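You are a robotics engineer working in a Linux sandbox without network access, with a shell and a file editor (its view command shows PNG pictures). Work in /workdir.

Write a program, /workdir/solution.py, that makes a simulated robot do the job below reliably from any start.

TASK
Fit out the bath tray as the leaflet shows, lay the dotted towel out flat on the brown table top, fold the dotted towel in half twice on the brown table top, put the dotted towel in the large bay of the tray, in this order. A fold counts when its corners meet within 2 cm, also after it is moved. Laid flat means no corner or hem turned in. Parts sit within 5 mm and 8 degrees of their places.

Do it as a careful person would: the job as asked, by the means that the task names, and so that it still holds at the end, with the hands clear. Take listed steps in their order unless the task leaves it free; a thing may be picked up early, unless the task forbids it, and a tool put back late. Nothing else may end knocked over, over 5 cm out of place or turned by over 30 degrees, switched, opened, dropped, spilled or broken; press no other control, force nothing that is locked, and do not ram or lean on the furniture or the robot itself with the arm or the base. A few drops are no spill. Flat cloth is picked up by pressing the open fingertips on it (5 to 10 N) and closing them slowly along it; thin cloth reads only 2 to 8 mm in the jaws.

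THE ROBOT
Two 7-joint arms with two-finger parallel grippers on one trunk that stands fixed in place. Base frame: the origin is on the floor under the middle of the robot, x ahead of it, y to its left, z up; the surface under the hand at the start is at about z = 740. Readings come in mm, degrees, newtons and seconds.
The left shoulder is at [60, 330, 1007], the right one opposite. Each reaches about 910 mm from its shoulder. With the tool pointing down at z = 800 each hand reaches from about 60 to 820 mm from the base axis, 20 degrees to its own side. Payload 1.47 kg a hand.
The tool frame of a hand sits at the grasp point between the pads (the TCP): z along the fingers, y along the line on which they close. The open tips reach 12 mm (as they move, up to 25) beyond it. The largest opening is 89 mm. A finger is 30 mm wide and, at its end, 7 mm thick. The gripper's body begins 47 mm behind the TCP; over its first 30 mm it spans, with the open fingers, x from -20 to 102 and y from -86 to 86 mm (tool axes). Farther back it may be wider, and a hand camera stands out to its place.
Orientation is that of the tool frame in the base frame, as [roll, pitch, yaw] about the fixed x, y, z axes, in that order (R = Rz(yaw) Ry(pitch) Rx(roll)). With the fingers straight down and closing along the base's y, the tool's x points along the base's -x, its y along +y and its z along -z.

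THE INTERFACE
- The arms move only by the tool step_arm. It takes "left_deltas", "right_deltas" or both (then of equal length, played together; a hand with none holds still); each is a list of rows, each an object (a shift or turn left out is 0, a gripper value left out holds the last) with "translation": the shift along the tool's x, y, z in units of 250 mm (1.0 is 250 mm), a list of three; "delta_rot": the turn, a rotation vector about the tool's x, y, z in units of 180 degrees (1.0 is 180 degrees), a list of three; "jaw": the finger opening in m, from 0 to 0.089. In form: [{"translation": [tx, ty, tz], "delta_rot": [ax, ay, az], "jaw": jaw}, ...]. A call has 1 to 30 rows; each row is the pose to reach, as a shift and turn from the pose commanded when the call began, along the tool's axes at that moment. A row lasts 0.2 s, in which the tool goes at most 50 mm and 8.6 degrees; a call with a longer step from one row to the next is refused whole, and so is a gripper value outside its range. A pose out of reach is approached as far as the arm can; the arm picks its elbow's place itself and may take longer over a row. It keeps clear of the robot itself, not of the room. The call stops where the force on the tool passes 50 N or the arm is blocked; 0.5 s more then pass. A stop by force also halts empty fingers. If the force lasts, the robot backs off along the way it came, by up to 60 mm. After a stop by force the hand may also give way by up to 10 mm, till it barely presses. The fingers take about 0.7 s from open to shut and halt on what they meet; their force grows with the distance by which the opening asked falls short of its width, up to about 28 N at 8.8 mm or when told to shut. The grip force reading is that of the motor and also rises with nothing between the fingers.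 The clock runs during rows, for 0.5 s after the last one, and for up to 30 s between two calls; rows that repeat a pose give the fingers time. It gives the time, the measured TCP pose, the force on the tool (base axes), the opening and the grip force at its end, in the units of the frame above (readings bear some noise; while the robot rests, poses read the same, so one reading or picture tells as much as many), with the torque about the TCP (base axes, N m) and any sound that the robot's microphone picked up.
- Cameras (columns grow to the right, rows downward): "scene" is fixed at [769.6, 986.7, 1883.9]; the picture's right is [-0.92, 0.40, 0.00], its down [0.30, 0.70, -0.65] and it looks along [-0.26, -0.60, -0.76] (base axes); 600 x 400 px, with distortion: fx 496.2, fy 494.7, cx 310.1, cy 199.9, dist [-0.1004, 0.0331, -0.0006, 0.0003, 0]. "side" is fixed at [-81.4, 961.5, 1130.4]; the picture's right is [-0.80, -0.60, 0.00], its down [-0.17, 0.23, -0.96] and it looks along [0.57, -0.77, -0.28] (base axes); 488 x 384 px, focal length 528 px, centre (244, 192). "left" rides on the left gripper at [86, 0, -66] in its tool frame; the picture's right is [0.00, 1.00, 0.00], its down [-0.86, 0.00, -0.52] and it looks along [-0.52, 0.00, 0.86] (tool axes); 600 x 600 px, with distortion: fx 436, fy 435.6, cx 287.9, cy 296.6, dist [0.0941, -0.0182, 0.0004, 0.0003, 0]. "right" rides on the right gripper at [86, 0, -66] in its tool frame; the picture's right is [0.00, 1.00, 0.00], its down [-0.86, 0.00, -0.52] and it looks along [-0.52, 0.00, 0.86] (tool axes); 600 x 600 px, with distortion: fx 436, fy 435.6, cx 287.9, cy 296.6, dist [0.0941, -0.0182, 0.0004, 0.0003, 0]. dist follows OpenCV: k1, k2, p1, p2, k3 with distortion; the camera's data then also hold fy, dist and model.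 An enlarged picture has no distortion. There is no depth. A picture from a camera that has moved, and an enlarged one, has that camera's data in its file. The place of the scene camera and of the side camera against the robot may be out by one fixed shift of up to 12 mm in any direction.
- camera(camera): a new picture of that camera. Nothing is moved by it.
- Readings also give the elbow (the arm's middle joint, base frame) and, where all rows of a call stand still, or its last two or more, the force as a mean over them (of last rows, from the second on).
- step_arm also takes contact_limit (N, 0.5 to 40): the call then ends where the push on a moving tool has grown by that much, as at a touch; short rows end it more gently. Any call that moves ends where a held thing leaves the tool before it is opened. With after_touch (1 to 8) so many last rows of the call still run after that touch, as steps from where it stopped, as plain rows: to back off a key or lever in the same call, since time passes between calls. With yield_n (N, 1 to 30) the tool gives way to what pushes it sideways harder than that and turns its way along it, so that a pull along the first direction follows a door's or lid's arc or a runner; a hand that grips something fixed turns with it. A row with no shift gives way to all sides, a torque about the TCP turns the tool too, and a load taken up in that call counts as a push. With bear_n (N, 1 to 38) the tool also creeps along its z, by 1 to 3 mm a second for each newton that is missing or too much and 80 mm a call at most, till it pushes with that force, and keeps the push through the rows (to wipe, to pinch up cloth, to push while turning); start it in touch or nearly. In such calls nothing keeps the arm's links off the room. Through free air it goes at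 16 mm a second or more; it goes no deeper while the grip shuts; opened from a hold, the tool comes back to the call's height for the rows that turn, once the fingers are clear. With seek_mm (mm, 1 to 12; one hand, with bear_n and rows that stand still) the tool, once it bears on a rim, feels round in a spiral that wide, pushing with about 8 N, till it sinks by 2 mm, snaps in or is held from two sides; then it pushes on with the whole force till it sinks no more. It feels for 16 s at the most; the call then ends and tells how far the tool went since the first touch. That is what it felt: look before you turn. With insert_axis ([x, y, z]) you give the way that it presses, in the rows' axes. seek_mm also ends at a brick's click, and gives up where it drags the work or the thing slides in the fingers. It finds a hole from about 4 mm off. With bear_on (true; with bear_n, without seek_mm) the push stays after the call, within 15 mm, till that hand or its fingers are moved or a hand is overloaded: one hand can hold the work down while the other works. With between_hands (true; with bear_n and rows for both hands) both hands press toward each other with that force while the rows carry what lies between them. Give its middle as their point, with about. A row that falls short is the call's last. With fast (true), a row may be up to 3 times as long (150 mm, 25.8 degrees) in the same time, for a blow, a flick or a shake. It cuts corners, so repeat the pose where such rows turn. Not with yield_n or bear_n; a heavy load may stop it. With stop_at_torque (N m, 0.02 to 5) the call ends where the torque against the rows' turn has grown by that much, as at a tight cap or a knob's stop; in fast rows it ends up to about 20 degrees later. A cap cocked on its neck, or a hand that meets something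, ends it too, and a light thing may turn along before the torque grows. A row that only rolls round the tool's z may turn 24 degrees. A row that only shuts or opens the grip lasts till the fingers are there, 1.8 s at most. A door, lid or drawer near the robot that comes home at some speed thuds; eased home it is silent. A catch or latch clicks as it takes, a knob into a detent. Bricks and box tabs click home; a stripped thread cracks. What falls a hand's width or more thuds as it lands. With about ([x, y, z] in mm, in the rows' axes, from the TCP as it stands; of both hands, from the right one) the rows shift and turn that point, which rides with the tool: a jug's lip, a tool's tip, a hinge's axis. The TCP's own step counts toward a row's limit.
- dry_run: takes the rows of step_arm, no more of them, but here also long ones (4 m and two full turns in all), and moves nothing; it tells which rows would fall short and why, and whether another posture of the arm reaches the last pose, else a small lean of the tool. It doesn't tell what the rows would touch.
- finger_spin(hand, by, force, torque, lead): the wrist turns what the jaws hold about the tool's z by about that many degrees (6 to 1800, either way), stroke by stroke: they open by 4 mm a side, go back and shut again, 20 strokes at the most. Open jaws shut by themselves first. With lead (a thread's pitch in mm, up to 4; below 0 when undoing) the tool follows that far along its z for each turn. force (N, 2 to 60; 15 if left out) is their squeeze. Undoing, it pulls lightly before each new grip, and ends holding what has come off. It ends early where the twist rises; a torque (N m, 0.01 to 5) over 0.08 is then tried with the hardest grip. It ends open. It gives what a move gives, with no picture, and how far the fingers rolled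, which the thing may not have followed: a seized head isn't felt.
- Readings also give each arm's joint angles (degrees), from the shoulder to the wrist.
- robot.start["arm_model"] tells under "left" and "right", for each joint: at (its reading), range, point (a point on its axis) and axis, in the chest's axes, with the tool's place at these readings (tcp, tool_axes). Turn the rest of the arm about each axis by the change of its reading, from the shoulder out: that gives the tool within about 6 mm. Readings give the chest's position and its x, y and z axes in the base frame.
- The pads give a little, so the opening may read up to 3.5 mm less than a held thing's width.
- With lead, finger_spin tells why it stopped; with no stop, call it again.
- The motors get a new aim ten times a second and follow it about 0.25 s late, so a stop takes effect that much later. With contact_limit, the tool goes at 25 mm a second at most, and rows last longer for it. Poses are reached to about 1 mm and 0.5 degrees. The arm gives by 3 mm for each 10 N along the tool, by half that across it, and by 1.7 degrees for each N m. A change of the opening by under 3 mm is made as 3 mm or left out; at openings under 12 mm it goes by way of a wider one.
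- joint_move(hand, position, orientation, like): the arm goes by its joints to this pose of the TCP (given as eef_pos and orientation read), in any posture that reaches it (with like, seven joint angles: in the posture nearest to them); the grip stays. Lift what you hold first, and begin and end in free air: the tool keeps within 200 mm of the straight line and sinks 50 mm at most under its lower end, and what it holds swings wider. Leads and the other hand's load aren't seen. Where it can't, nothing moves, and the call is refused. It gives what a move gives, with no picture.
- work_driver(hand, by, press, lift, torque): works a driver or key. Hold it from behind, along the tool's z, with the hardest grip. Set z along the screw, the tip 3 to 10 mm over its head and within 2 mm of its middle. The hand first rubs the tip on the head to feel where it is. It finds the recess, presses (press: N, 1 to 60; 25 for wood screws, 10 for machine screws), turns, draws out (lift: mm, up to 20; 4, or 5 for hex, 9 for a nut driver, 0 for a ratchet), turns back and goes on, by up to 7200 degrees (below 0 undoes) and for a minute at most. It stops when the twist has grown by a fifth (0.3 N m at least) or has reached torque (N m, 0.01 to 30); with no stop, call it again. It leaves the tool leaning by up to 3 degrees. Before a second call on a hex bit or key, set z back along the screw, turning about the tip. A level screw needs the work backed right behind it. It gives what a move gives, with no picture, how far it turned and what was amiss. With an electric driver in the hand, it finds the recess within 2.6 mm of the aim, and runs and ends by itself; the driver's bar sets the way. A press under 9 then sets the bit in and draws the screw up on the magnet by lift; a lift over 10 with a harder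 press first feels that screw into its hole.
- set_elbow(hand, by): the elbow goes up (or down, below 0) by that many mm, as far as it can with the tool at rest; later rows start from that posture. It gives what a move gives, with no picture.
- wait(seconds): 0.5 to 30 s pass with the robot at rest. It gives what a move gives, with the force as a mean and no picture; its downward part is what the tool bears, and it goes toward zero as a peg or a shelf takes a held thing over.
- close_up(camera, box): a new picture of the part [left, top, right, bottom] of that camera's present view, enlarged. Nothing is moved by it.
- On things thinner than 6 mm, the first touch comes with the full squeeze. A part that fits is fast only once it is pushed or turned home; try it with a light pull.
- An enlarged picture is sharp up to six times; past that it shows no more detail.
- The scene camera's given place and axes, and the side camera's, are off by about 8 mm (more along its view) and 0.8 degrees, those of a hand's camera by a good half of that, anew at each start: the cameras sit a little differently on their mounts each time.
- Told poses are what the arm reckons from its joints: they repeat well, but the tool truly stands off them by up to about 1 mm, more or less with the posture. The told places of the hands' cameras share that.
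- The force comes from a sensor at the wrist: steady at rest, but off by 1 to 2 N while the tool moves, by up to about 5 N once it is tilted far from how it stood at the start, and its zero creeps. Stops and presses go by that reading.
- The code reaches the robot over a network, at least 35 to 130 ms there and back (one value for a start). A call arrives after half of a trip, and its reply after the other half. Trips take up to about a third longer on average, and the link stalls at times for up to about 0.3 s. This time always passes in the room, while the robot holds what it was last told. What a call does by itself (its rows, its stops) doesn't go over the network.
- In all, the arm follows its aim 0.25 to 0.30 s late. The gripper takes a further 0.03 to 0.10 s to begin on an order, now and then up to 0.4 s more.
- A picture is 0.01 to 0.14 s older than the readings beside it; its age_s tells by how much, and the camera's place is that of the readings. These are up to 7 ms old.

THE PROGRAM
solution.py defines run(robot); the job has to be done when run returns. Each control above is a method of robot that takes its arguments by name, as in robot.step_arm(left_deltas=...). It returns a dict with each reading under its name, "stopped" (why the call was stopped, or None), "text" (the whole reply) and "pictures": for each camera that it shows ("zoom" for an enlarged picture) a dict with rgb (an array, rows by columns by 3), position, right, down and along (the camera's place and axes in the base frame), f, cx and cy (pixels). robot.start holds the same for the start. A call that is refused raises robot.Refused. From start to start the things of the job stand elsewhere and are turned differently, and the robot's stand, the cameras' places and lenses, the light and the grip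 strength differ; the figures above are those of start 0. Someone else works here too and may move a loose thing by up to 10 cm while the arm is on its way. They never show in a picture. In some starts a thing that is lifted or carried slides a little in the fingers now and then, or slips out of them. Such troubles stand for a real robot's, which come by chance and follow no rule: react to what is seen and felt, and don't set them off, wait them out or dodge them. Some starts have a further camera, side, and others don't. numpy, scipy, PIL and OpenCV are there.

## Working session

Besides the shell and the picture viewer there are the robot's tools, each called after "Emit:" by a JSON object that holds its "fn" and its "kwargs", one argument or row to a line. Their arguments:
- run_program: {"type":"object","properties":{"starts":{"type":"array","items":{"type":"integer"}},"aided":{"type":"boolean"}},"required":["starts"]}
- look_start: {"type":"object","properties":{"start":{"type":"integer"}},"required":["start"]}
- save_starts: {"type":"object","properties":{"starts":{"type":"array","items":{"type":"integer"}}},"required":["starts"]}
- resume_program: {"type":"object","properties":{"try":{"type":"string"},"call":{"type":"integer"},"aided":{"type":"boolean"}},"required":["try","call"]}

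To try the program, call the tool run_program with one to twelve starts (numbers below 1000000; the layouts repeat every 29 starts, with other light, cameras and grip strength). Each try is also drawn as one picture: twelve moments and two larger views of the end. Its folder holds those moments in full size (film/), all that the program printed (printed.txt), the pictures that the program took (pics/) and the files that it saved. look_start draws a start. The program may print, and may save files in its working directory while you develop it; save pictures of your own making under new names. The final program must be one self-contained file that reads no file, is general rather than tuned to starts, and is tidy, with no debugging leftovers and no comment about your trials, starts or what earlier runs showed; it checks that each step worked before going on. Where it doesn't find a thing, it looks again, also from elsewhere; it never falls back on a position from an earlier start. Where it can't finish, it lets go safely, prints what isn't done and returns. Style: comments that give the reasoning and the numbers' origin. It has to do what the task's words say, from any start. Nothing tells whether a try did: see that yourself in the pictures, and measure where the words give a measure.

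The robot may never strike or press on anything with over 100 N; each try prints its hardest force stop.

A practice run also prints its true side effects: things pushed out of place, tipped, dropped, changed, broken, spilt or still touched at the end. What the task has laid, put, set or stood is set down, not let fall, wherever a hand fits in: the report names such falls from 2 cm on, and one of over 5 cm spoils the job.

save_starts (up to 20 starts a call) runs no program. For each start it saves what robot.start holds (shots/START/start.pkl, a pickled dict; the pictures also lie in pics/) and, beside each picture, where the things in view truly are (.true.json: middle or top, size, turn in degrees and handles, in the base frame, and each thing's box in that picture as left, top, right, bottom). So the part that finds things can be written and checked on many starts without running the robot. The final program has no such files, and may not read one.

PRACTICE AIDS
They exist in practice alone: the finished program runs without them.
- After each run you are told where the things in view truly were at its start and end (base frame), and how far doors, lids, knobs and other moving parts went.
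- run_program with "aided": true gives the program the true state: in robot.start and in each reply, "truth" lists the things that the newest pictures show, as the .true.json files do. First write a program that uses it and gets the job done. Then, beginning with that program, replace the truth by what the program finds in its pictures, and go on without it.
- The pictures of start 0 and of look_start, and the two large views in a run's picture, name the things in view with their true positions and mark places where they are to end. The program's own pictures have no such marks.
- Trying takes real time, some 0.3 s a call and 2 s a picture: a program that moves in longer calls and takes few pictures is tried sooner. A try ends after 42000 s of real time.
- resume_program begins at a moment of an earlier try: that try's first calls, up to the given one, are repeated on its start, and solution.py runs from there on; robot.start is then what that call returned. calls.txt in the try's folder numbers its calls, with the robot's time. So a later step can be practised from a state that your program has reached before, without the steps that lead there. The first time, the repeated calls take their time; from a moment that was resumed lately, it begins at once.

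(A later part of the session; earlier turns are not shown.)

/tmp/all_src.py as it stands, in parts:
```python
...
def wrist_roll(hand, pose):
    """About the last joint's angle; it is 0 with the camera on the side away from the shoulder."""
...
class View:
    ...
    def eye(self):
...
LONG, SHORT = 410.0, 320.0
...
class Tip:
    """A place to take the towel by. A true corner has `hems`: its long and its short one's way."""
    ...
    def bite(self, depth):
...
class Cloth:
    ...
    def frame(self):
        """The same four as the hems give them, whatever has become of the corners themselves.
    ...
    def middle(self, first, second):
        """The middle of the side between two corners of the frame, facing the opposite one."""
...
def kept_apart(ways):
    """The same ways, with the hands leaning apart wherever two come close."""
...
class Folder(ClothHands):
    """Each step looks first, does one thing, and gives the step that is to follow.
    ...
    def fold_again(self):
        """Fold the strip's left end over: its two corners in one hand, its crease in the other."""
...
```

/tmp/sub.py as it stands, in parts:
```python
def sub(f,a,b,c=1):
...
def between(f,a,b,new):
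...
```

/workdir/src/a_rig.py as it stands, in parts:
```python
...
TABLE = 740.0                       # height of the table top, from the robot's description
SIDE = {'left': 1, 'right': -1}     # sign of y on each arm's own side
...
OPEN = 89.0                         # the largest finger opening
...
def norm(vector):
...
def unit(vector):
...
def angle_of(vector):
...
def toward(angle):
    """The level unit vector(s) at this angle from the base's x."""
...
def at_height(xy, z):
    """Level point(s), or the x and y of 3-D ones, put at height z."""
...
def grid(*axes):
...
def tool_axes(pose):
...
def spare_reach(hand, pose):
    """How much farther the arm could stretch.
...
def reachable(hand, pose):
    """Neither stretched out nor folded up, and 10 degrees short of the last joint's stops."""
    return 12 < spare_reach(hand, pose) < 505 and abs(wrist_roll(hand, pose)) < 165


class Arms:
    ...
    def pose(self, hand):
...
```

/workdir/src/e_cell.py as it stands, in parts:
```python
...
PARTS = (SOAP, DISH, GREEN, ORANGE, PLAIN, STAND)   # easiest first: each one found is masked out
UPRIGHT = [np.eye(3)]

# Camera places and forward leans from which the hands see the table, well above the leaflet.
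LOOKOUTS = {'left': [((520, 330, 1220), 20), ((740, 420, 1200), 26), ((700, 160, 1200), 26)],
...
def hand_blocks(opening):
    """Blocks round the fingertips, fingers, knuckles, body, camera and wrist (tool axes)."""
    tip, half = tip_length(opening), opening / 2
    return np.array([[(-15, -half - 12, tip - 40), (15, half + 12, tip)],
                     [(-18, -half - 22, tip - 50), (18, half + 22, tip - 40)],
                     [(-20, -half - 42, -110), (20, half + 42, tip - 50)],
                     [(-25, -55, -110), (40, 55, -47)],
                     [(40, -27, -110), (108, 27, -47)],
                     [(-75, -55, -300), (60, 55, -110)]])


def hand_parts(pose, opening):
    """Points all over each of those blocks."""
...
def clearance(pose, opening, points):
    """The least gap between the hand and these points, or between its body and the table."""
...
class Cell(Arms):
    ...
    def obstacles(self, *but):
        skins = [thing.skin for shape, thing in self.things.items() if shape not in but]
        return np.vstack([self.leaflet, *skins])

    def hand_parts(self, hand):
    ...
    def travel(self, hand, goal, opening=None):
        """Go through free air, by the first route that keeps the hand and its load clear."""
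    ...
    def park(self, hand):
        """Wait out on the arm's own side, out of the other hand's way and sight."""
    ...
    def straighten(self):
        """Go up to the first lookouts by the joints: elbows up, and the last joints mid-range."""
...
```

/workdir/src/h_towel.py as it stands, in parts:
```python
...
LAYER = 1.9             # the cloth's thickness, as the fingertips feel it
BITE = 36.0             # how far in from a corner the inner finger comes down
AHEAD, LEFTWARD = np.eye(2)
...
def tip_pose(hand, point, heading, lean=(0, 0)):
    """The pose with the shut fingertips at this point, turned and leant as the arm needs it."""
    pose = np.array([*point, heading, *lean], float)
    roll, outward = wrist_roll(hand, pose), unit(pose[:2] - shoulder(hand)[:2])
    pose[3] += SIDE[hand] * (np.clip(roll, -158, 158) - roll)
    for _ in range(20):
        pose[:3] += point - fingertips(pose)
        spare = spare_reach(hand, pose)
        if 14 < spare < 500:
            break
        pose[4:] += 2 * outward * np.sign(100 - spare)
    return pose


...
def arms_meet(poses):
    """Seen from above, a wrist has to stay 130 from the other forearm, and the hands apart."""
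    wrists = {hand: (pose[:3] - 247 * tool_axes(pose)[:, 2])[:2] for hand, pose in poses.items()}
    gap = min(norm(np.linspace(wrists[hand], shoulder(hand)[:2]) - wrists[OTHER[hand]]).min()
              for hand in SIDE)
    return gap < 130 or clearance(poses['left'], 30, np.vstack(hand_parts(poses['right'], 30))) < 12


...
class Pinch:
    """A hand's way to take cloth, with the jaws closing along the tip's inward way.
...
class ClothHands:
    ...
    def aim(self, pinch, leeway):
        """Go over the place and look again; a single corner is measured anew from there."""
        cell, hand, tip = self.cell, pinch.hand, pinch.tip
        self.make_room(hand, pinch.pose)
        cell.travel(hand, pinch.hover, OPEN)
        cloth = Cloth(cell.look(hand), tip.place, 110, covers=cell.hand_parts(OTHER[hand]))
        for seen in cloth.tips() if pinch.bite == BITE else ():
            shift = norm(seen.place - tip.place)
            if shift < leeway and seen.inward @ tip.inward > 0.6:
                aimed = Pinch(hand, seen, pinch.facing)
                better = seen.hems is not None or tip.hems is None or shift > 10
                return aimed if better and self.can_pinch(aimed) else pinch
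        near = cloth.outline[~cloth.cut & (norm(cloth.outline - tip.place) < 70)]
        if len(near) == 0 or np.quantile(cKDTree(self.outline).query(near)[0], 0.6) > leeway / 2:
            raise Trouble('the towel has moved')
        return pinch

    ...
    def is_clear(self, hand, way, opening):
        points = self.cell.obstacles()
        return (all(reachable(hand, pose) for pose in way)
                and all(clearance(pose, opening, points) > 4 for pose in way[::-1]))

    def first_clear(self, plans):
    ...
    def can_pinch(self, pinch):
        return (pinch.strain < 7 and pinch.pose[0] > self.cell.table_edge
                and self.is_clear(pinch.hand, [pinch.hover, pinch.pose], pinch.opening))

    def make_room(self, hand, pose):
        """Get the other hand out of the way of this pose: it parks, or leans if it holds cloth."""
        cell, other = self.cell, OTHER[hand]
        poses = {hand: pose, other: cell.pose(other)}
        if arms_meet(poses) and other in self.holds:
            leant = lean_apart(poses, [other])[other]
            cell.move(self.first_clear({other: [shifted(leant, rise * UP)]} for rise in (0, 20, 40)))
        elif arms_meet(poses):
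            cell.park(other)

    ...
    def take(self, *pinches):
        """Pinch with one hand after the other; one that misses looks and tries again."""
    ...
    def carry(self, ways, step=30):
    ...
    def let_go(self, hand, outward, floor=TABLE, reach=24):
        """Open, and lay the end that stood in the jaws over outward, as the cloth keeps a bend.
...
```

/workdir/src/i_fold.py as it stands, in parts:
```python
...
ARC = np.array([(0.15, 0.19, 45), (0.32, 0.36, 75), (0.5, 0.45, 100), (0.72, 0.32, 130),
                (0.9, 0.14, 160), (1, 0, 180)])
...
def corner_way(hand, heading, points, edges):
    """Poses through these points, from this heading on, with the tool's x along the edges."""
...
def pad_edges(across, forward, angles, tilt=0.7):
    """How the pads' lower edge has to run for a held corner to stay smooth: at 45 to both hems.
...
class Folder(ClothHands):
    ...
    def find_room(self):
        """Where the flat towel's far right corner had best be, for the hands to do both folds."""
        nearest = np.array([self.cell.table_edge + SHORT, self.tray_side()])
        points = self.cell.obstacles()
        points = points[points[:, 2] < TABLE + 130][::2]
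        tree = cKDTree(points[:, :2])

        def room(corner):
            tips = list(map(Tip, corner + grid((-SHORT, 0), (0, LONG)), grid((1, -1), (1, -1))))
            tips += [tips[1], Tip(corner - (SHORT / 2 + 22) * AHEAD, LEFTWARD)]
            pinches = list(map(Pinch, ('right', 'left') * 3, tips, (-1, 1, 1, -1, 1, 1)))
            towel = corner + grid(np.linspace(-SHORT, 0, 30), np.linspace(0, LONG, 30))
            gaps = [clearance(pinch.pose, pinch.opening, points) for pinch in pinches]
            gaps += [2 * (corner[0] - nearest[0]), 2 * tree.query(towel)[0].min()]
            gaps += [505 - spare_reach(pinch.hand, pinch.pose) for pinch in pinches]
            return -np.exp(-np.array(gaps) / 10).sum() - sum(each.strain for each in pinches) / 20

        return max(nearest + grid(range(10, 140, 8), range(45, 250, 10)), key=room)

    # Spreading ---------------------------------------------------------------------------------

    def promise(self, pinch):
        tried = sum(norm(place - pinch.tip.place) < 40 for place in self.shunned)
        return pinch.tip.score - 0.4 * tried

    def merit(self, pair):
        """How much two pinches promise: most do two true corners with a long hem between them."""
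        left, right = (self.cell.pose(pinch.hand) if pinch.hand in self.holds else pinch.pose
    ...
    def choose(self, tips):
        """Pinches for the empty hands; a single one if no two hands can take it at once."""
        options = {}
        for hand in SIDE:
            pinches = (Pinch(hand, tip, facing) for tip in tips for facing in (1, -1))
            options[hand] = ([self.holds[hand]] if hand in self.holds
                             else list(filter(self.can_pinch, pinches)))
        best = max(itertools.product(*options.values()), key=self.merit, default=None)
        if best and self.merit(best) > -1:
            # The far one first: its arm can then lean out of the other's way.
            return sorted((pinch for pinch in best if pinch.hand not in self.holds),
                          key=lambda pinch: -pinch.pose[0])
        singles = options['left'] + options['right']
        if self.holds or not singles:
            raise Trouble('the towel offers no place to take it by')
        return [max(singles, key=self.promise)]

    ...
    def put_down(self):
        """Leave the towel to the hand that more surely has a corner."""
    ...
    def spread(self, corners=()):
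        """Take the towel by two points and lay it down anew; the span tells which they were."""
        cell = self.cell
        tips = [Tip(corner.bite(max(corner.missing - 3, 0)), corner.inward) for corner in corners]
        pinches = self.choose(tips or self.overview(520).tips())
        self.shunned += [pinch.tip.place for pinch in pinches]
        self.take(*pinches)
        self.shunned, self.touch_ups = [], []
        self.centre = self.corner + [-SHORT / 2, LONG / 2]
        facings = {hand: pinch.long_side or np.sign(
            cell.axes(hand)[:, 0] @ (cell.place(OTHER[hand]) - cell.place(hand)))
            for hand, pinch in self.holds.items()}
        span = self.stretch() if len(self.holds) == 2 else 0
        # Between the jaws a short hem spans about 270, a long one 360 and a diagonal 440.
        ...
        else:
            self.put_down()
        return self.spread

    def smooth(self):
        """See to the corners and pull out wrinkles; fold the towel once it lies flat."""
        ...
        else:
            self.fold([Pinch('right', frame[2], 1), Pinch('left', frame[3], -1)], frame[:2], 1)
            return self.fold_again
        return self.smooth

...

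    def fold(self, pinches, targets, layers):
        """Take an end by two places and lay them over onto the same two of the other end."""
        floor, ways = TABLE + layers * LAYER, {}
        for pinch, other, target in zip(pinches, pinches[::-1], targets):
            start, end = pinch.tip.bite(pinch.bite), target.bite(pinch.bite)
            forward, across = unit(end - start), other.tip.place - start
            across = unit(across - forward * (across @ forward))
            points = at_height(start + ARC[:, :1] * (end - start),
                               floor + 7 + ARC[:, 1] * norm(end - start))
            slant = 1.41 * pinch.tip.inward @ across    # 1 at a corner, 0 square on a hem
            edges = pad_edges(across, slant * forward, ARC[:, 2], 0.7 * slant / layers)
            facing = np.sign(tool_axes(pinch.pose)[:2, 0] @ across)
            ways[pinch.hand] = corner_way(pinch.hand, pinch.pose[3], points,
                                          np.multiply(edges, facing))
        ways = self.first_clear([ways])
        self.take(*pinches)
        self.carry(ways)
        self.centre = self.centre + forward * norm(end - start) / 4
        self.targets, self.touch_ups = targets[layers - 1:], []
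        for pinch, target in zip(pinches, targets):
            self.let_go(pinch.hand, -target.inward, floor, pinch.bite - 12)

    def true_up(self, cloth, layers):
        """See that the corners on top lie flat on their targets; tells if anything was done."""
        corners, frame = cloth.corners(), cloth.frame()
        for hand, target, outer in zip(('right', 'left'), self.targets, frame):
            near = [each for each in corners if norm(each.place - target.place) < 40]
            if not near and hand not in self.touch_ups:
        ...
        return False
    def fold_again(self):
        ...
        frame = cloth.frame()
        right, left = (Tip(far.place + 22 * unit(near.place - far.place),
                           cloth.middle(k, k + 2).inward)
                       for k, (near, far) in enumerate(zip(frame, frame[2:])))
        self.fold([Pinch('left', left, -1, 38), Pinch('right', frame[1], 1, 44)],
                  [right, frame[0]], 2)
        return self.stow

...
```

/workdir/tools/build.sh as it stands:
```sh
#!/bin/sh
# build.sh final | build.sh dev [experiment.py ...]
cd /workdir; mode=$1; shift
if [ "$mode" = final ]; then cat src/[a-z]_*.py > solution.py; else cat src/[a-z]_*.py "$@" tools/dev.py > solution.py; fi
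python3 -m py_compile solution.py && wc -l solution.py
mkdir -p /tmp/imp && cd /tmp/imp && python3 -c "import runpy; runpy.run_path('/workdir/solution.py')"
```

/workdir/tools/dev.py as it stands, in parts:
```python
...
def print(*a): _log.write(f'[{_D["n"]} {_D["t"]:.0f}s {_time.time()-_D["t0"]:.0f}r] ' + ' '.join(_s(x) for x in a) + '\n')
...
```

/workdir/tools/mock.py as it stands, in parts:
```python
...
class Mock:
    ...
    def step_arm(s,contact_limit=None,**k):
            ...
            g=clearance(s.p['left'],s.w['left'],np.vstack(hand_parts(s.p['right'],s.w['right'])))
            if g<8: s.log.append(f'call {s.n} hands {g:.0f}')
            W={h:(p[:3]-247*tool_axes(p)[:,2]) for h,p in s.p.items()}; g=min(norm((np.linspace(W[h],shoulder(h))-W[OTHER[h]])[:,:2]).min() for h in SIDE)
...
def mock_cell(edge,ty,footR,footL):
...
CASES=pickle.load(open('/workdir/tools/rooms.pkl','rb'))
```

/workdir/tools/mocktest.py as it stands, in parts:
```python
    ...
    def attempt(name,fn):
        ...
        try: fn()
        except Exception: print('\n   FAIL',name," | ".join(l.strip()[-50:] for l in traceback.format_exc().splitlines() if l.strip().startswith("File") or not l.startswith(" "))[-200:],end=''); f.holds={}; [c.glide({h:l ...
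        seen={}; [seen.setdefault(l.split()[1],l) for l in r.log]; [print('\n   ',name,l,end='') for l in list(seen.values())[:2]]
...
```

```bash
cd /workdir && python3 - <<'EOF'
exec(open('/workdir/tools/sub.py').read())
sub('src/a_rig.py',"return 12 < spare_reach","return 5 < spare_reach")
sub('src/h_towel.py',"if 14 < spare < 500","if 7 < spare < 500")
sub('src/e_cell.py',"[(-75, -55, -300), (60, 55, -110)]","[(-48, -48, -300), (60, 48, -110)]")
sub('src/e_cell.py',"""                     [(-18, -half - 22, tip - 50), (18, half + 22, tip - 40)],
                     [(-20, -half - 42, -110), (20, half + 42, tip - 50)],""","""                     [(-18, -half - 24, tip - 55), (18, half + 24, tip - 40)],
                     [(-18, -half - 42, -110), (18, half + 42, tip - 55)],""")
sub('src/e_cell.py',"""UPRIGHT = [np.eye(3)]
""","""UPRIGHT = [np.eye(3)]
CHEST = grid([135], range(-330, 331, 30), range(950, 1071, 30))  # its front, between the shoulders
""")
sub('src/e_cell.py',"np.vstack([self.leaflet, *skins])","np.vstack([CHEST, self.leaflet, *skins])")
sub('src/h_towel.py',"""        self.make_room(hand, pinch.pose)
        cell.travel(hand, pinch.hover, OPEN)""","""        for pose in (pinch.pose, pinch.hover):
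            self.make_room(hand, pose)
        cell.travel(hand, pinch.hover, OPEN)""")
sub('src/h_towel.py',"""    return gap < 130 or clearance(poses['left'], 30, np.vstack(hand_parts(poses['right'], 30))) < 12""",
"""    return gap < 130 or clearance(poses['left'], 30, np.vstack(hand_parts(poses['right'], 30))) < 8""")
sub('src/h_towel.py',"""    def make_room(self""",'''    def fitting(self, hand, tip, facing, bite=BITE):
        """The pinch at this tip, a little askew if there is no room for it otherwise."""
        pinches = [Pinch(hand, Tip(tip.place, toward(angle_of(tip.inward) + skew)), facing, bite)
                   for skew in (0, 10, -10, 20, -20, 30)]
        return next(filter(self.can_pinch, pinches), pinches[0])

    def make_room(self''')
sub('src/h_towel.py',"pinch.strain < 7 and","pinch.strain < 9 and")
sub('src/h_towel.py',"all(clearance(pose, opening, points) > 4","all(clearance(pose, opening, points) > 2")
sub('src/i_fold.py',"""            # The far one first: its arm can then lean out of the other's way.""","""            # The near one first: it can then lean out from under the other's forearm.""")
sub('src/i_fold.py',"key=lambda pinch: -pinch.pose[0])","key=lambda pinch: pinch.pose[0])")
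sub('src/i_fold.py',"""            self.fold([Pinch('right', frame[2], 1), Pinch('left', frame[3], -1)], frame[:2], 1)
""","""            pinches = [self.fitting('right', frame[2], 1), self.fitting('left', frame[3], -1)]
            self.fold(pinches, [corner.place for corner in frame[:2]], 1)
""")
between('src/i_fold.py',"    def fold(self","    def true_up",'''    def fold(self, pinches, targets, layers):
        """Take an end by two places and lay them over onto the same two of the other end."""
        floor, ways, outward = TABLE + layers * LAYER, {}, {}
        for pinch, other, target in zip(pinches, pinches[::-1], targets):
            hand, tip = pinch.hand, pinch.tip
            forward, across = unit(target - tip.place), other.tip.place - tip.place
            across = unit(across - forward * (across @ forward))
            outward[hand] = 2 * forward * (tip.inward @ forward) - tip.inward
            start, end = tip.bite(pinch.bite), target - pinch.bite * outward[hand]
            points = at_height(start + ARC[:, :1] * (end - start),
                               floor + 7 + ARC[:, 1] * norm(end - start))
            slant = (tip.inward @ across) / (tip.inward @ forward)  # 1 at a corner, 0 on a hem
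            edges = pad_edges(across, slant * forward, ARC[:, 2], 0.7 * slant / layers)
            facing = np.sign(tool_axes(pinch.pose)[:2, 0] @ across)
            ways[hand] = corner_way(hand, pinch.pose[3], points, np.multiply(edges, facing))
        ways = self.first_clear([ways])
        self.take(*pinches)
        self.carry(ways)
        self.centre = self.centre + (end - start) / 4
        self.targets, self.touch_ups = targets[:3 - layers], []
        for pinch in pinches[::-1]:
            self.let_go(pinch.hand, outward[pinch.hand], floor, pinch.bite - 12)

''')
sub('src/i_fold.py',"norm(each.place - target.place)","norm(each.place - target)")
sub('src/i_fold.py',"""        right, left = (Tip(far.place + 22 * unit(near.place - far.place),
                           cloth.middle(k, k + 2).inward)
                       for k, (near, far) in enumerate(zip(frame, frame[2:])))
        self.fold([Pinch('left', left, -1, 38), Pinch('right', frame[1], 1, 44)],
                  [right, frame[0]], 2)
""","""        right, left = (far.place + 22 * unit(near.place - far.place)
                       for near, far in zip(frame, frame[2:]))
        pinches = [self.fitting('right', frame[1], 1, 44),
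                   self.fitting('left', Tip(left, right - left), -1, 38)]
        self.fold(pinches, [frame[0].place, right], 2)
""")
between('src/i_fold.py',"        points = self.cell.obstacles()\n        points = points[","    # Spreading ---",'''        points = self.cell.obstacles()[::2]
        tree = cKDTree(points[points[:, 2] < TABLE + 30, :2])

        def room(corner):
            inwards = toward([45, -45, 145, 225])
            tips = list(map(Tip, corner + grid((-SHORT, 0), (0, LONG)), inwards))
            tips += [tips[1], Tip(corner - (SHORT / 2 + 22) * AHEAD, LEFTWARD)]
            pinches = list(map(Pinch, ('right', 'left') * 3, tips, (-1, 1, 1, -1, 1, 1)))
            poses = [pinch.pose for pinch in pinches] + [pinches[4].hover]
            towel = corner + grid(np.linspace(-SHORT, 0, 30), np.linspace(0, LONG, 30))
            gaps = [clearance(pose, BITE + 10, points) for pose in poses]
            gaps += [505 - spare_reach(pinch.hand, pinch.pose) for pinch in pinches]
            gaps += [2 * (corner[0] - nearest[0]), 2 * tree.query(towel)[0].min()]
            strain = sum(pinch.strain for pinch in pinches)
            return -np.exp(-np.array(gaps) / 10).sum() - strain / 15 - corner[0] / 80

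        return max(nearest + grid(range(5, 110, 6), range(45, 200, 10)), key=room)

''')
sub('src/i_fold.py',"""            self.put_down()
        cell.straighten()""","""            self.put_down()
        for hand in SIDE:
            cell.park(hand)
        cell.straighten()""")
sub('tools/mocktest.py',"""" | ".join(l.strip()[-50:] for l in traceback.format_exc().splitlines() if l.strip().startswith("File") or not l.startswith(" "))[-200:]""","""[x.name for x in traceback.extract_tb(sys.exc_info()[2])][2:],sys.exc_info()[1]""")
EOF
tools/build.sh dev; (timeout 560 python3 tools/mocktest.py 0 1 2 3 4 7 9 10 > /tmp/m1.txt 2>&1 &  timeout 560 python3 tools/mocktest.py 14 16 17 20 21 22 23 24 26 > /tmp/m2.txt 2>&1; wait); cat /tmp/m1.txt /tmp/m2.txt | cut -c1-170
```

```text
2235 solution.py
## 0 (295.0, -107.0) [626. -42.] [11. 65.] cpu 1.8 
    fold2 call 162 hands 8
    fold2 call 163 hands 4 sim 425 cpu 19
## 1 (345.0, -157.0) [676. -82.] [11. 75.] cpu 1.8 
    fold2 call 161 hands 7
    fold2 call 162 hands 2 sim 427 cpu 18
## 2 (195.0, -107.0) [556. -12.] [41. 95.] cpu 1.7 
   FAIL fold2 ['fold', 'first_clear'] there is no room to lay the towel sim 393 cpu 17
## 3 (345.0, -207.0) [ 676. -112.] [11. 95.] cpu 1.7 
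    fold2 call 164 hands 8
    fold2 call 165 hands 2 sim 441 cpu 19
## 4 (395.0, -257.0) [ 726. -132.] [ 11. 125.] cpu 2.0 
    fold2 call 164 hands 7
    fold2 call 165 hands 4 sim 435 cpu 19
## 7 (395.0, -257.0) [ 726. -162.] [11. 95.] cpu 1.9 
    fold2 call 164 hands 7
    fold2 call 165 hands 4 sim 435 cpu 18
## 9 (395.0, -157.0) [720. -72.] [ 5. 85.] cpu 2.3 
    fold2 call 161 hands 8
    fold2 call 162 hands 8 sim 431 cpu 20
## 10 (245.0, -257.0) [ 576. -192.] [11. 65.] cpu 1.5 
    fold2 call 162 hands 7
    fold2 call 163 hands 1 sim 441 cpu 18
## 14 (295.0, -207.0) [ 632. -112.] [17. 95.] cpu 1.4 
    fold2 call 164 hands 6
    fold2 call 165 hands 2 sim 438 cpu 19
## 16 (245.0, -157.0) [ 570. -102.] [ 5. 55.] cpu 1.7 
   FAIL spread360 ['take', 'close_on', 'make_room', 'first_clear'] there is no room to lay the towel
    spread360 call 22 hands 7
    spread360 call 23 hands 7
    fold2 call 159 hands 6
    fold2 call 160 hands 0 sim 430 cpu 19
## 17 (395.0, -207.0) [ 726. -112.] [11. 95.] cpu 2.0 
    fold2 call 164 hands 7
    fold2 call 165 hands 3 sim 437 cpu 18
## 20 (345.0, -207.0) [ 682. -112.] [17. 95.] cpu 1.8 
    fold2 call 164 hands 6
    fold2 call 165 hands 3 sim 436 cpu 19
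## 21 (395.0, -307.0) [ 732. -202.] [ 17. 105.] cpu 2.0 
    fold2 call 164 hands 6
    fold2 call 165 hands 5 sim 434 cpu 19
## 22 (395.0, -307.0) [ 726. -152.] [ 11. 155.] cpu 1.8 
    fold2 call 164 hands 6
    fold2 call 165 hands 4 sim 439 cpu 19
## 23 (395.0, -257.0) [ 732. -162.] [17. 95.] cpu 2.1 
    fold2 call 164 hands 7
    fold2 call 165 hands 4 sim 435 cpu 20
## 24 (395.0, -157.0) [732. -92.] [17. 65.] cpu 2.3 
    fold2 call 165 hands 7
    fold2 call 166 hands 6 sim 428 cpu 19
## 26 (295.0, -207.0) [ 626. -122.] [11. 85.] cpu 1.6 
    fold2 call 164 hands 6
    fold2 call 165 hands 2 sim 435 cpu 18
```

```bash
cd /workdir && sed -i "s/s.log.append(f'call {s.n} hands {g:.0f}')/s.log.append(f'call {s.n} hands {g:.0f} {s.p[\"left\"].round()} {s.p[\"right\"].round()} {s.w}')/" tools/mock.py && python3 tools/mocktest.py 1 16 | cut -c1-220; cat > /tmp/t2.py <<'EOF'
exec(open('/workdir/tools/mock.py').read())
np.set_printoptions(suppress=True,linewidth=200,precision=0)
for k in (2,24):
    r,c=mock_cell(*CASES[k]); f=Folder(c); r.towel=(f.corner+[-240,205],0.5,(160,410)); f.true_up=lambda *a: False
    def fc(plans):
        ways=kept_apart(list(plans)[0])
        for h,w in ways.items():
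            for p in w: print(h,p,round(spare_reach(h,p)),round(wrist_roll(h,p)),round(clearance(p,10,c.obstacles())))
        raise Trouble
    f.first_clear=fc
    with contextlib.suppress(Trouble): f.fold_again()
EOF
python3 /tmp/t2.py
```

```text
## 1 (345.0, -157.0) [676. -82.] [11. 75.] cpu 1.9 
    fold2 call 161 hands 7 [491. 302. 762. 181.  -0.   0.] [386. 284. 792.  40.   0.  24.] {'left': 21.333333333333336, 'right': 2.5}
    fold2 call 162 hands 2 [491. 289. 774. 181.  -0.   0.] [386. 284. 792.  40.   0.  24.] {'left': 2.5, 'right': 2.5} sim 427 cpu 18
## 16 (245.0, -157.0) [ 570. -102.] [ 5. 55.] cpu 1.5 
   FAIL spread360 ['take', 'close_on', 'make_room', 'first_clear'] there is no room to lay the towel
    spread360 call 22 hands 7 [545. 377. 796. 180.   0. -84.] [ 329.  103. 1160. -180.   21.    0.] {'left': 2.5, 'right': 89.0}
    spread360 call 23 hands 7 [545. 377. 796. 180.   0. -84.] [ 321.  125. 1131. -175.   19.    0.] {'left': 2.5, 'right': 89.0}
    fold2 call 159 hands 6 [385. 288. 761. 181.   0.  -0.] [281. 265. 792.  45.   0.  24.] {'left': 32.0, 'right': 2.5}
    fold2 call 160 hands 0 [385. 269. 774. 181.  -0.   0.] [281. 265. 792.  45.   0.  24.] {'left': 2.5, 'right': 2.5} sim 430 cpu 17
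right [264. 304. 845.  36.   9.  22.] 150 -144 13
right [261. 248. 904.  15.  17.  17.] 187 -124 0
right [261. 189. 934.  -9.  18.   9.] 204 -102 0
right [265. 116. 888. -32.  11.   2.] 244 -82 7
right [268.  51. 825. -43.   4.   9.] 326 -76 32
right [270.  14. 778. -44.   0.  15.] 373 -77 44
left [371. 315. 839. 181.   0. -15.] 399 3 106
left [372. 258. 895. 181.   0. -12.] 380 14 164
left [372. 199. 925. 181.   0. -12.] 358 23 189
left [373. 126. 882. 181.   0. -12.] 355 34 151
left [374.  68. 822. 181.   0. -15.] 350 41 89
left [374.  36. 776. 181.   0. -18.] 341 44 41
right [439. 227. 844.  34.   9.  16.] 122 -158 110
right [437. 170. 903.  15.  17.  11.] 163 -142 163
right [437. 110. 934.  -9.  18.   6.] 189 -121 162
right [441.  36. 888. -32.  11.   2.] 221 -104 156
right [444. -29. 825. -43.   4.   9.] 267 -99 94
right [446. -66. 778. -44.   0.  15.] 289 -101 41
left [547. 234. 839. 180.   0. -12.] 229 12 108
left [548. 177. 895. 180.   0.  -9.] 205 18 165
left [548. 117. 925. 180.   0.  -9.] 180 24 195
left [549.  46. 882. 180.   0. -12.] 171 31 151
left [549. -12. 822. 180.   0. -15.] 160 35 89
left [549. -44. 776. 180.   0. -18.] 151 38 41
```

```bash
cd /workdir && cat src/f_parts.py
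```

```text
# ---------------------------------------------------------------------------------------------
# Fitting out the tray
# ---------------------------------------------------------------------------------------------

# The leaflet's steps in its order: the part, what it goes into, where its middle then is in
# that thing's axes, and how deep it goes in.
LEAFLET_STEPS = ((STAND, TRAY, (47.1, 108, 10), 36),
                 (GREEN, STAND, (-HOLE_PITCH, 0, 20), 50),
                 (PLAIN, STAND, (0, 0, 20), 50),
                 (ORANGE, STAND, (HOLE_PITCH, 0, 20), 50),
                 (DISH, TRAY, (-78.4, 108, 10), 36),
                 (SOAP, DISH, (0, 0, 30), 8))

# How far below a part's top the fingertips go. It leaves some 22 mm of pad for a part that
# slides; the price is that the part sinks the last 2 to 10 mm into its seat by itself.
GRIP_DEPTH = {STAND: 23, DISH: 23, SOAP: 21, GREEN: 48, PLAIN: 48, ORANGE: 48}
HELD = (1, 1, 4, 0.3, 1.5, 0.5)         # how far a part may be from where the jaws took it
LOOSE = (5, 5, 8, 4, 4, 4)              # lets a part that sits badly show it


def carried(hand, grasp, part, goal):
    """The pose at which a part, taken with this grasp, stands at the goal."""
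    spin = goal.axes @ part.axes.T
    place = goal.centre + spin @ (grasp[:3] - part.centre)
    return in_range(hand, pose_from(place, spin @ tool_axes(grasp), 0))


def backed_off(pose, distance):
    return shifted(pose, -distance * tool_axes(pose)[:, 2])


def hover_over(grasp):
    """Above the grasp, with the open fingertips higher than any part."""
    pose = backed_off(grasp, 45)
    return lifted_to(pose, max(pose[2], TABLE + 135))


class Fitter:
    """Puts the six parts into the tray.

    Only the right hand reaches the tray and mostly only the left one the parts, so the left
    hand sets each part down where the right one can take it.
    """

    def __init__(self, cell):
        self.cell = cell

    # Planning ----------------------------------------------------------------------------------

    def awkwardness(self, hand, pose, shape, points):
        """A cost for having the open hand round a part at this pose; infinite if it cannot be."""
        if not (reachable(hand, pose) and reachable(hand, shifted(hover_over(pose), 70 * UP))):
            return np.inf
        opening = shape.size[1] + 14
        gap = min(clearance(pose, opening, points), clearance(hover_over(pose), OPEN, points),
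                  clearance(pose, opening, self.cell.leaflet) - 10)
        on_cloth = clearance(pose, opening, self.cell.heap) < 3
        return np.inf if gap < 2 else (3 * max(14 - gap, 0) + 25 * on_cloth
                                       + 0.08 * abs(wrist_roll(hand, pose)))

    def grasps(self, hand, part, may_lean):
        """Costs and poses for taking an upright part across its width, cheapest first."""
        shape = part.shape
        points = self.cell.obstacles(shape)
        headings = part.yaw + np.arange(0, 360, shape.period or 15)
        pitches = (0, 12, -12, 24, -24, 36, -36) if may_lean else [0]
        rolls = (0, 8, -8, 16, -16, 24, -24) if may_lean and shape.period else [0]
        offsets = (0, 24, -24) if shape is STAND else [0]
        found = []
        for heading, pitch, roll, offset in grid(headings, pitches, rolls, offsets):
            axes = turn(UP * heading) @ turn([roll, 0, 0]) @ tool_axes([0, 0, 0, 0, pitch, 0])
            pad = part.world([offset, 0, shape.size[2] / 2 - GRIP_DEPTH[shape] + 6])
            if shape in (STAND, DISH) and may_lean:
                pad[2] -= 8         # room to spare on the table, for the higher of two tilted pads
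            place = pad - axes[:, 2] * (tip_length(shape.size[1]) - 6)
            pose = in_range(hand, pose_from(place, axes, 0))
            cost = self.awkwardness(hand, pose, shape, points)
            if cost < np.inf:
                found.append((cost + abs(pitch) + 2 * abs(roll) + abs(offset) / 2, pose))
        return sorted(found, key=lambda pair: pair[0])[:12]

    def cheapest(self, hand, grasps, part, goals, points):
        """The best pair of a grasp and one of these goals, or None."""
        best = (np.inf, None)
        for (cost, grasp), goal in itertools.product(grasps, goals):
            if cost < best[0]:
                put = carried(hand, grasp, part, goal)
                cost += self.awkwardness(hand, put, part.shape, points)
                best = min(best, (cost, (grasp, goal)), key=lambda pair: pair[0])
        return best[1]

    def plan_fitting(self, part, seat, base):
        goals = [seat.moved(0, UP * spin) for spin in range(0, 360, part.shape.period or 15)]
        points = self.cell.obstacles(part.shape, base, TRAY)
        return self.cheapest('right', self.grasps('right', part, False)[:4], part, goals, points)

    def free_places(self, shape, *hands):
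        """Ways to stand a part on bare table within reach of these hands, roomiest first."""
        cell = self.cell
        points = np.vstack([cell.obstacles(shape), cell.heap])
        tree = cKDTree(points[:, :2])
        spots = grid(np.arange(max(cell.table_edge + 45, 300), 720, 15), np.arange(-240, 600, 15))
        for hand in hands:
            spots = spots[norm(spots - shoulder(hand)[:2]) < 670]
        room = np.minimum(tree.query(spots)[0], spots[:, 0] - cell.table_edge + 10)
        merit = np.minimum(room, 115) - 0.04 * norm(spots - cell.things[TRAY].centre[:2])
        for spot in spots[np.argsort(-merit)[:60]]:
            for yaw in sorted(range(-150, 181, 30), key=abs):
                place = Thing.on_table(shape, spot, turn(UP * yaw))
                outline = place.skin[:, :2]
                if tree.query(outline)[0].min() > 14 and outline[:, 0].min() > cell.table_edge + 15:
                    yield place

    def plan_hand_over(self, part, seat, base):
        points = self.cell.obstacles(part.shape)
        for hand in SIDE:
            grasps = self.grasps(hand, part, True)
            for place in self.free_places(part.shape, hand, 'right') if grasps else ():
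                plan = self.cheapest(hand, grasps, part, [place], points)
                if plan and self.plan_fitting(place, seat, base):
                    return hand, *plan
        raise Trouble(f'no hand can take the {part.shape.name} where it stands')

    # Handling ----------------------------------------------------------------------------------

    def pick(self, hand, part, grasp):
        """Look once more from just above, then take the part and lift it."""
        cell, shape = self.cell, part.shape
        cell.park(OTHER[hand])
        cell.travel(hand, hover_over(grasp), OPEN)
        if not cell.recheck(cell.look(hand), shape):
            del cell.things[shape]
            raise Trouble(f'the {shape.name} is no longer where it was')
        seen = cell.things[shape]
        if norm(seen.skin - part.skin).max() > 10:
            raise Trouble(f'the {shape.name} has moved')
        grasp, width = carried(hand, grasp, part, seen), shape.size[1]
        points = np.vstack([cell.obstacles(shape), cell.heap])
        opening = next((width + spare for spare in (30, 22) if
                        clearance(grasp, width + spare, points) > 4), width + 14)
        cell.grip(opening, hand)
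        cell.move({hand: backed_off(grasp, GRIP_DEPTH[shape] + 18)})
        if cell.glide({hand: grasp}, step=5, contact_limit=8):
            raise Trouble(f'the fingers met something on their way round the {shape.name}')
        cell.grip(0, hand)
        if not -5 < cell.opening(hand) - width < 9:
            raise Trouble(f'the jaws did not close on the {shape.name}')
        self.note_grip(hand, cell.things.pop(shape))
        cell.move({hand: shifted(cell.pose(hand), 25 * UP)})

    def note_grip(self, hand, part):
        """The jaws centre a part between them, and square a flat-sided one to themselves."""
        axes = self.cell.axes(hand)
        if part.shape.period:
            part = part.moved(0, UP * wrap(angle_of(axes[:, 1]) - part.yaw, 90))
        centre = (part.centre - self.cell.place(hand)) @ axes
        if abs(axes[2, 1]) < 0.05:
            centre[1] = 0
        self.cell.loads[hand] = Thing(part.shape, centre, axes.T @ part.axes)

    def lower(self, hand, put, step):
        """Lower the load toward `put` till it bears; gives how far above `put` it stopped.

        A stop acts a good row late, and each millimetre too far presses with 3 N.
        """
        heights = np.arange(0, self.cell.place(hand)[2] - put[2] - step / 2, step)[::-1]
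        path = [shifted(put, height * UP) for height in heights]
        self.cell.play({hand: path}, [None] * len(path), contact_limit=5)
        return self.cell.place(hand)[2] - put[2]

    def let_go(self, hand, part):
        """Open a little, rise along the fingers, and note where the part should now be."""
        cell = self.cell
        if cell.opening(hand) < 8:
            raise Trouble(f'the {part.shape.name} slipped out')
        cell.grip(min(cell.opening(hand) + 16, OPEN), hand)
        del cell.loads[hand]
        cell.things[part.shape] = part
        pose = cell.pose(hand)
        cell.move({hand: [backed_off(pose, 45), hover_over(pose)]}, step=25)

    def set_down(self, hand, place):
        cell = self.cell
        put = carried(hand, cell.pose(hand), cell.load_at(hand, cell.pose(hand)), place)
        cell.travel(hand, shifted(put, 25 * UP))
        self.lower(hand, shifted(put, -2 * UP), 2.5)
        self.let_go(hand, place)

    def sight_seat(self, seat, base):
        """Measure the seat and the held part in one picture, so that the camera's error cancels.

        The picture is taken from over the large bay, as the part would hide its seat. Only the
        stand can be measured in the jaws: the other parts are glossy and mirror the tray.
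        """
        cell = self.cell
        holder = cell.things[base]
        put = carried('right', cell.pose('right'), cell.load_at('right', cell.pose('right')), seat)
        cell.travel('right', shifted(put, cell.things[TRAY].axes @ [-10, -65, seat.sunk + 30]))
        view, part = cell.look('right'), cell.load_at('right', cell.pose('right'))
        if part.shape is STAND:
            slid = best_of(confirm(view, part.moved(-slide * UP), 2, freedom=HELD)
                           for slide in (0, 4, 8, 12, 16))
            part = slid if is_sure(slid, 1.5) else part
        seen = confirm(view, holder, 5, cell.covers(base), least=0.1)
        if not is_sure(seen):
            raise Trouble(f'the {base.name} is no longer where it was')
        return part, seat.riding(holder, seen)

    def insert(self, seat, base):
        """Put the right hand's part into its seat, which leaves under 1 mm of play a side."""
        cell = self.cell
        part, seat = self.sight_seat(seat, base)
        put = carried('right', cell.pose('right'), part, seat)
        mouth = put[2] + seat.sunk
        tips_clear = cell.things[base].skin[:, 2].max() + tip_length(cell.opening('right')) + 1
        put = lifted_to(put, max(put[2] - 1, tips_clear))
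        cell.move({'right': lifted_to(put, mouth + 18)})
        # A part that has slid in the jaws reaches the bottom early, by 12 mm at the most.
        deep_enough = min(12, mouth - put[2] - 2)
        if self.lower('right', put, 2.5) > deep_enough:
            cell.call('step_arm', right_deltas=[{}] * 3, bear_n=4, seek_mm=4)
            if self.lower('right', put, 2.5) > 12:
                raise Trouble(f'the {part.shape.name} does not go in')
        self.let_go('right', seat)

    # The steps ---------------------------------------------------------------------------------

    def seat(self, shape, base, place, depth):
        holder = self.cell.things[base]
        return Thing(shape, holder.world(place), holder.axes, depth)

    def is_seated(self, step):
        """Judge from a fresh picture; the task allows 5 mm and 8 degrees."""
        cell, shape = self.cell, step[0]
        view, seat = cell.view_tray(), self.seat(*step)
        part = confirm(view, seat, 8, cell.covers(shape), LOOSE)
        if not cell.recheck(view, shape):
            del cell.things[shape]
        return (is_sure(part, 0.7) and norm(part.centre - seat.centre) < 4.5
                and part.axes[2, 2] > np.cos(np.radians(5)))

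    def find(self, shape):
        for lookouts, hand in itertools.product((LOOKOUTS, MORE_LOOKOUTS), SIDE):
            if self.cell.spot(self.cell.scan(hand, lookouts), shape, UPRIGHT):
                return
        raise Trouble(f'the {shape.name} was not found')

    def advance(self, step):
        """Do the next thing for this step's part; tells if it is now in its seat."""
        shape, base = step[:2]
        if shape not in self.cell.things:
            self.find(shape)
        part, seat = self.cell.things[shape], self.seat(*step)
        plan = self.plan_fitting(part, seat, base)
        if plan:
            self.pick('right', part, plan[0])
            self.insert(plan[1], base)
            return self.is_seated(step)
        hand, grasp, spot = self.plan_hand_over(part, seat, base)
        self.pick(hand, part, grasp)
        self.set_down(hand, spot)
        return False

    def recover(self):
        """Empty the hands and lift them clear."""
        cell = self.cell
        for hand in SIDE:
            if hand in cell.loads and cell.opening(hand) > 8:
                self.set_down(hand, next(self.free_places(cell.loads[hand].shape, hand)))
            cell.loads.pop(hand, None)
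            if cell.place(hand)[2] < TABLE + 130:
                cell.grip(min(cell.opening(hand) + 14, OPEN), hand)
                cell.glide({hand: hover_over(cell.pose(hand))})

    def fit(self, step):
        troubled = False
        for _ in range(7):
            try:
                if troubled:
                    self.recover()
                    self.cell.view_tray()
                troubled = False
                if self.advance(step):
                    return True
            except Trouble as trouble:
                print(f'Trying again: {trouble}.')
                troubled = True
        self.recover()
        return False

    def fit_out(self):
        """Follow the leaflet's steps; gives the parts that could not be fitted."""
        left_out = []
        for step in LEAFLET_STEPS:
            if step[1] in left_out or not self.fit(step):
                left_out.append(step[0])
        return left_out
```

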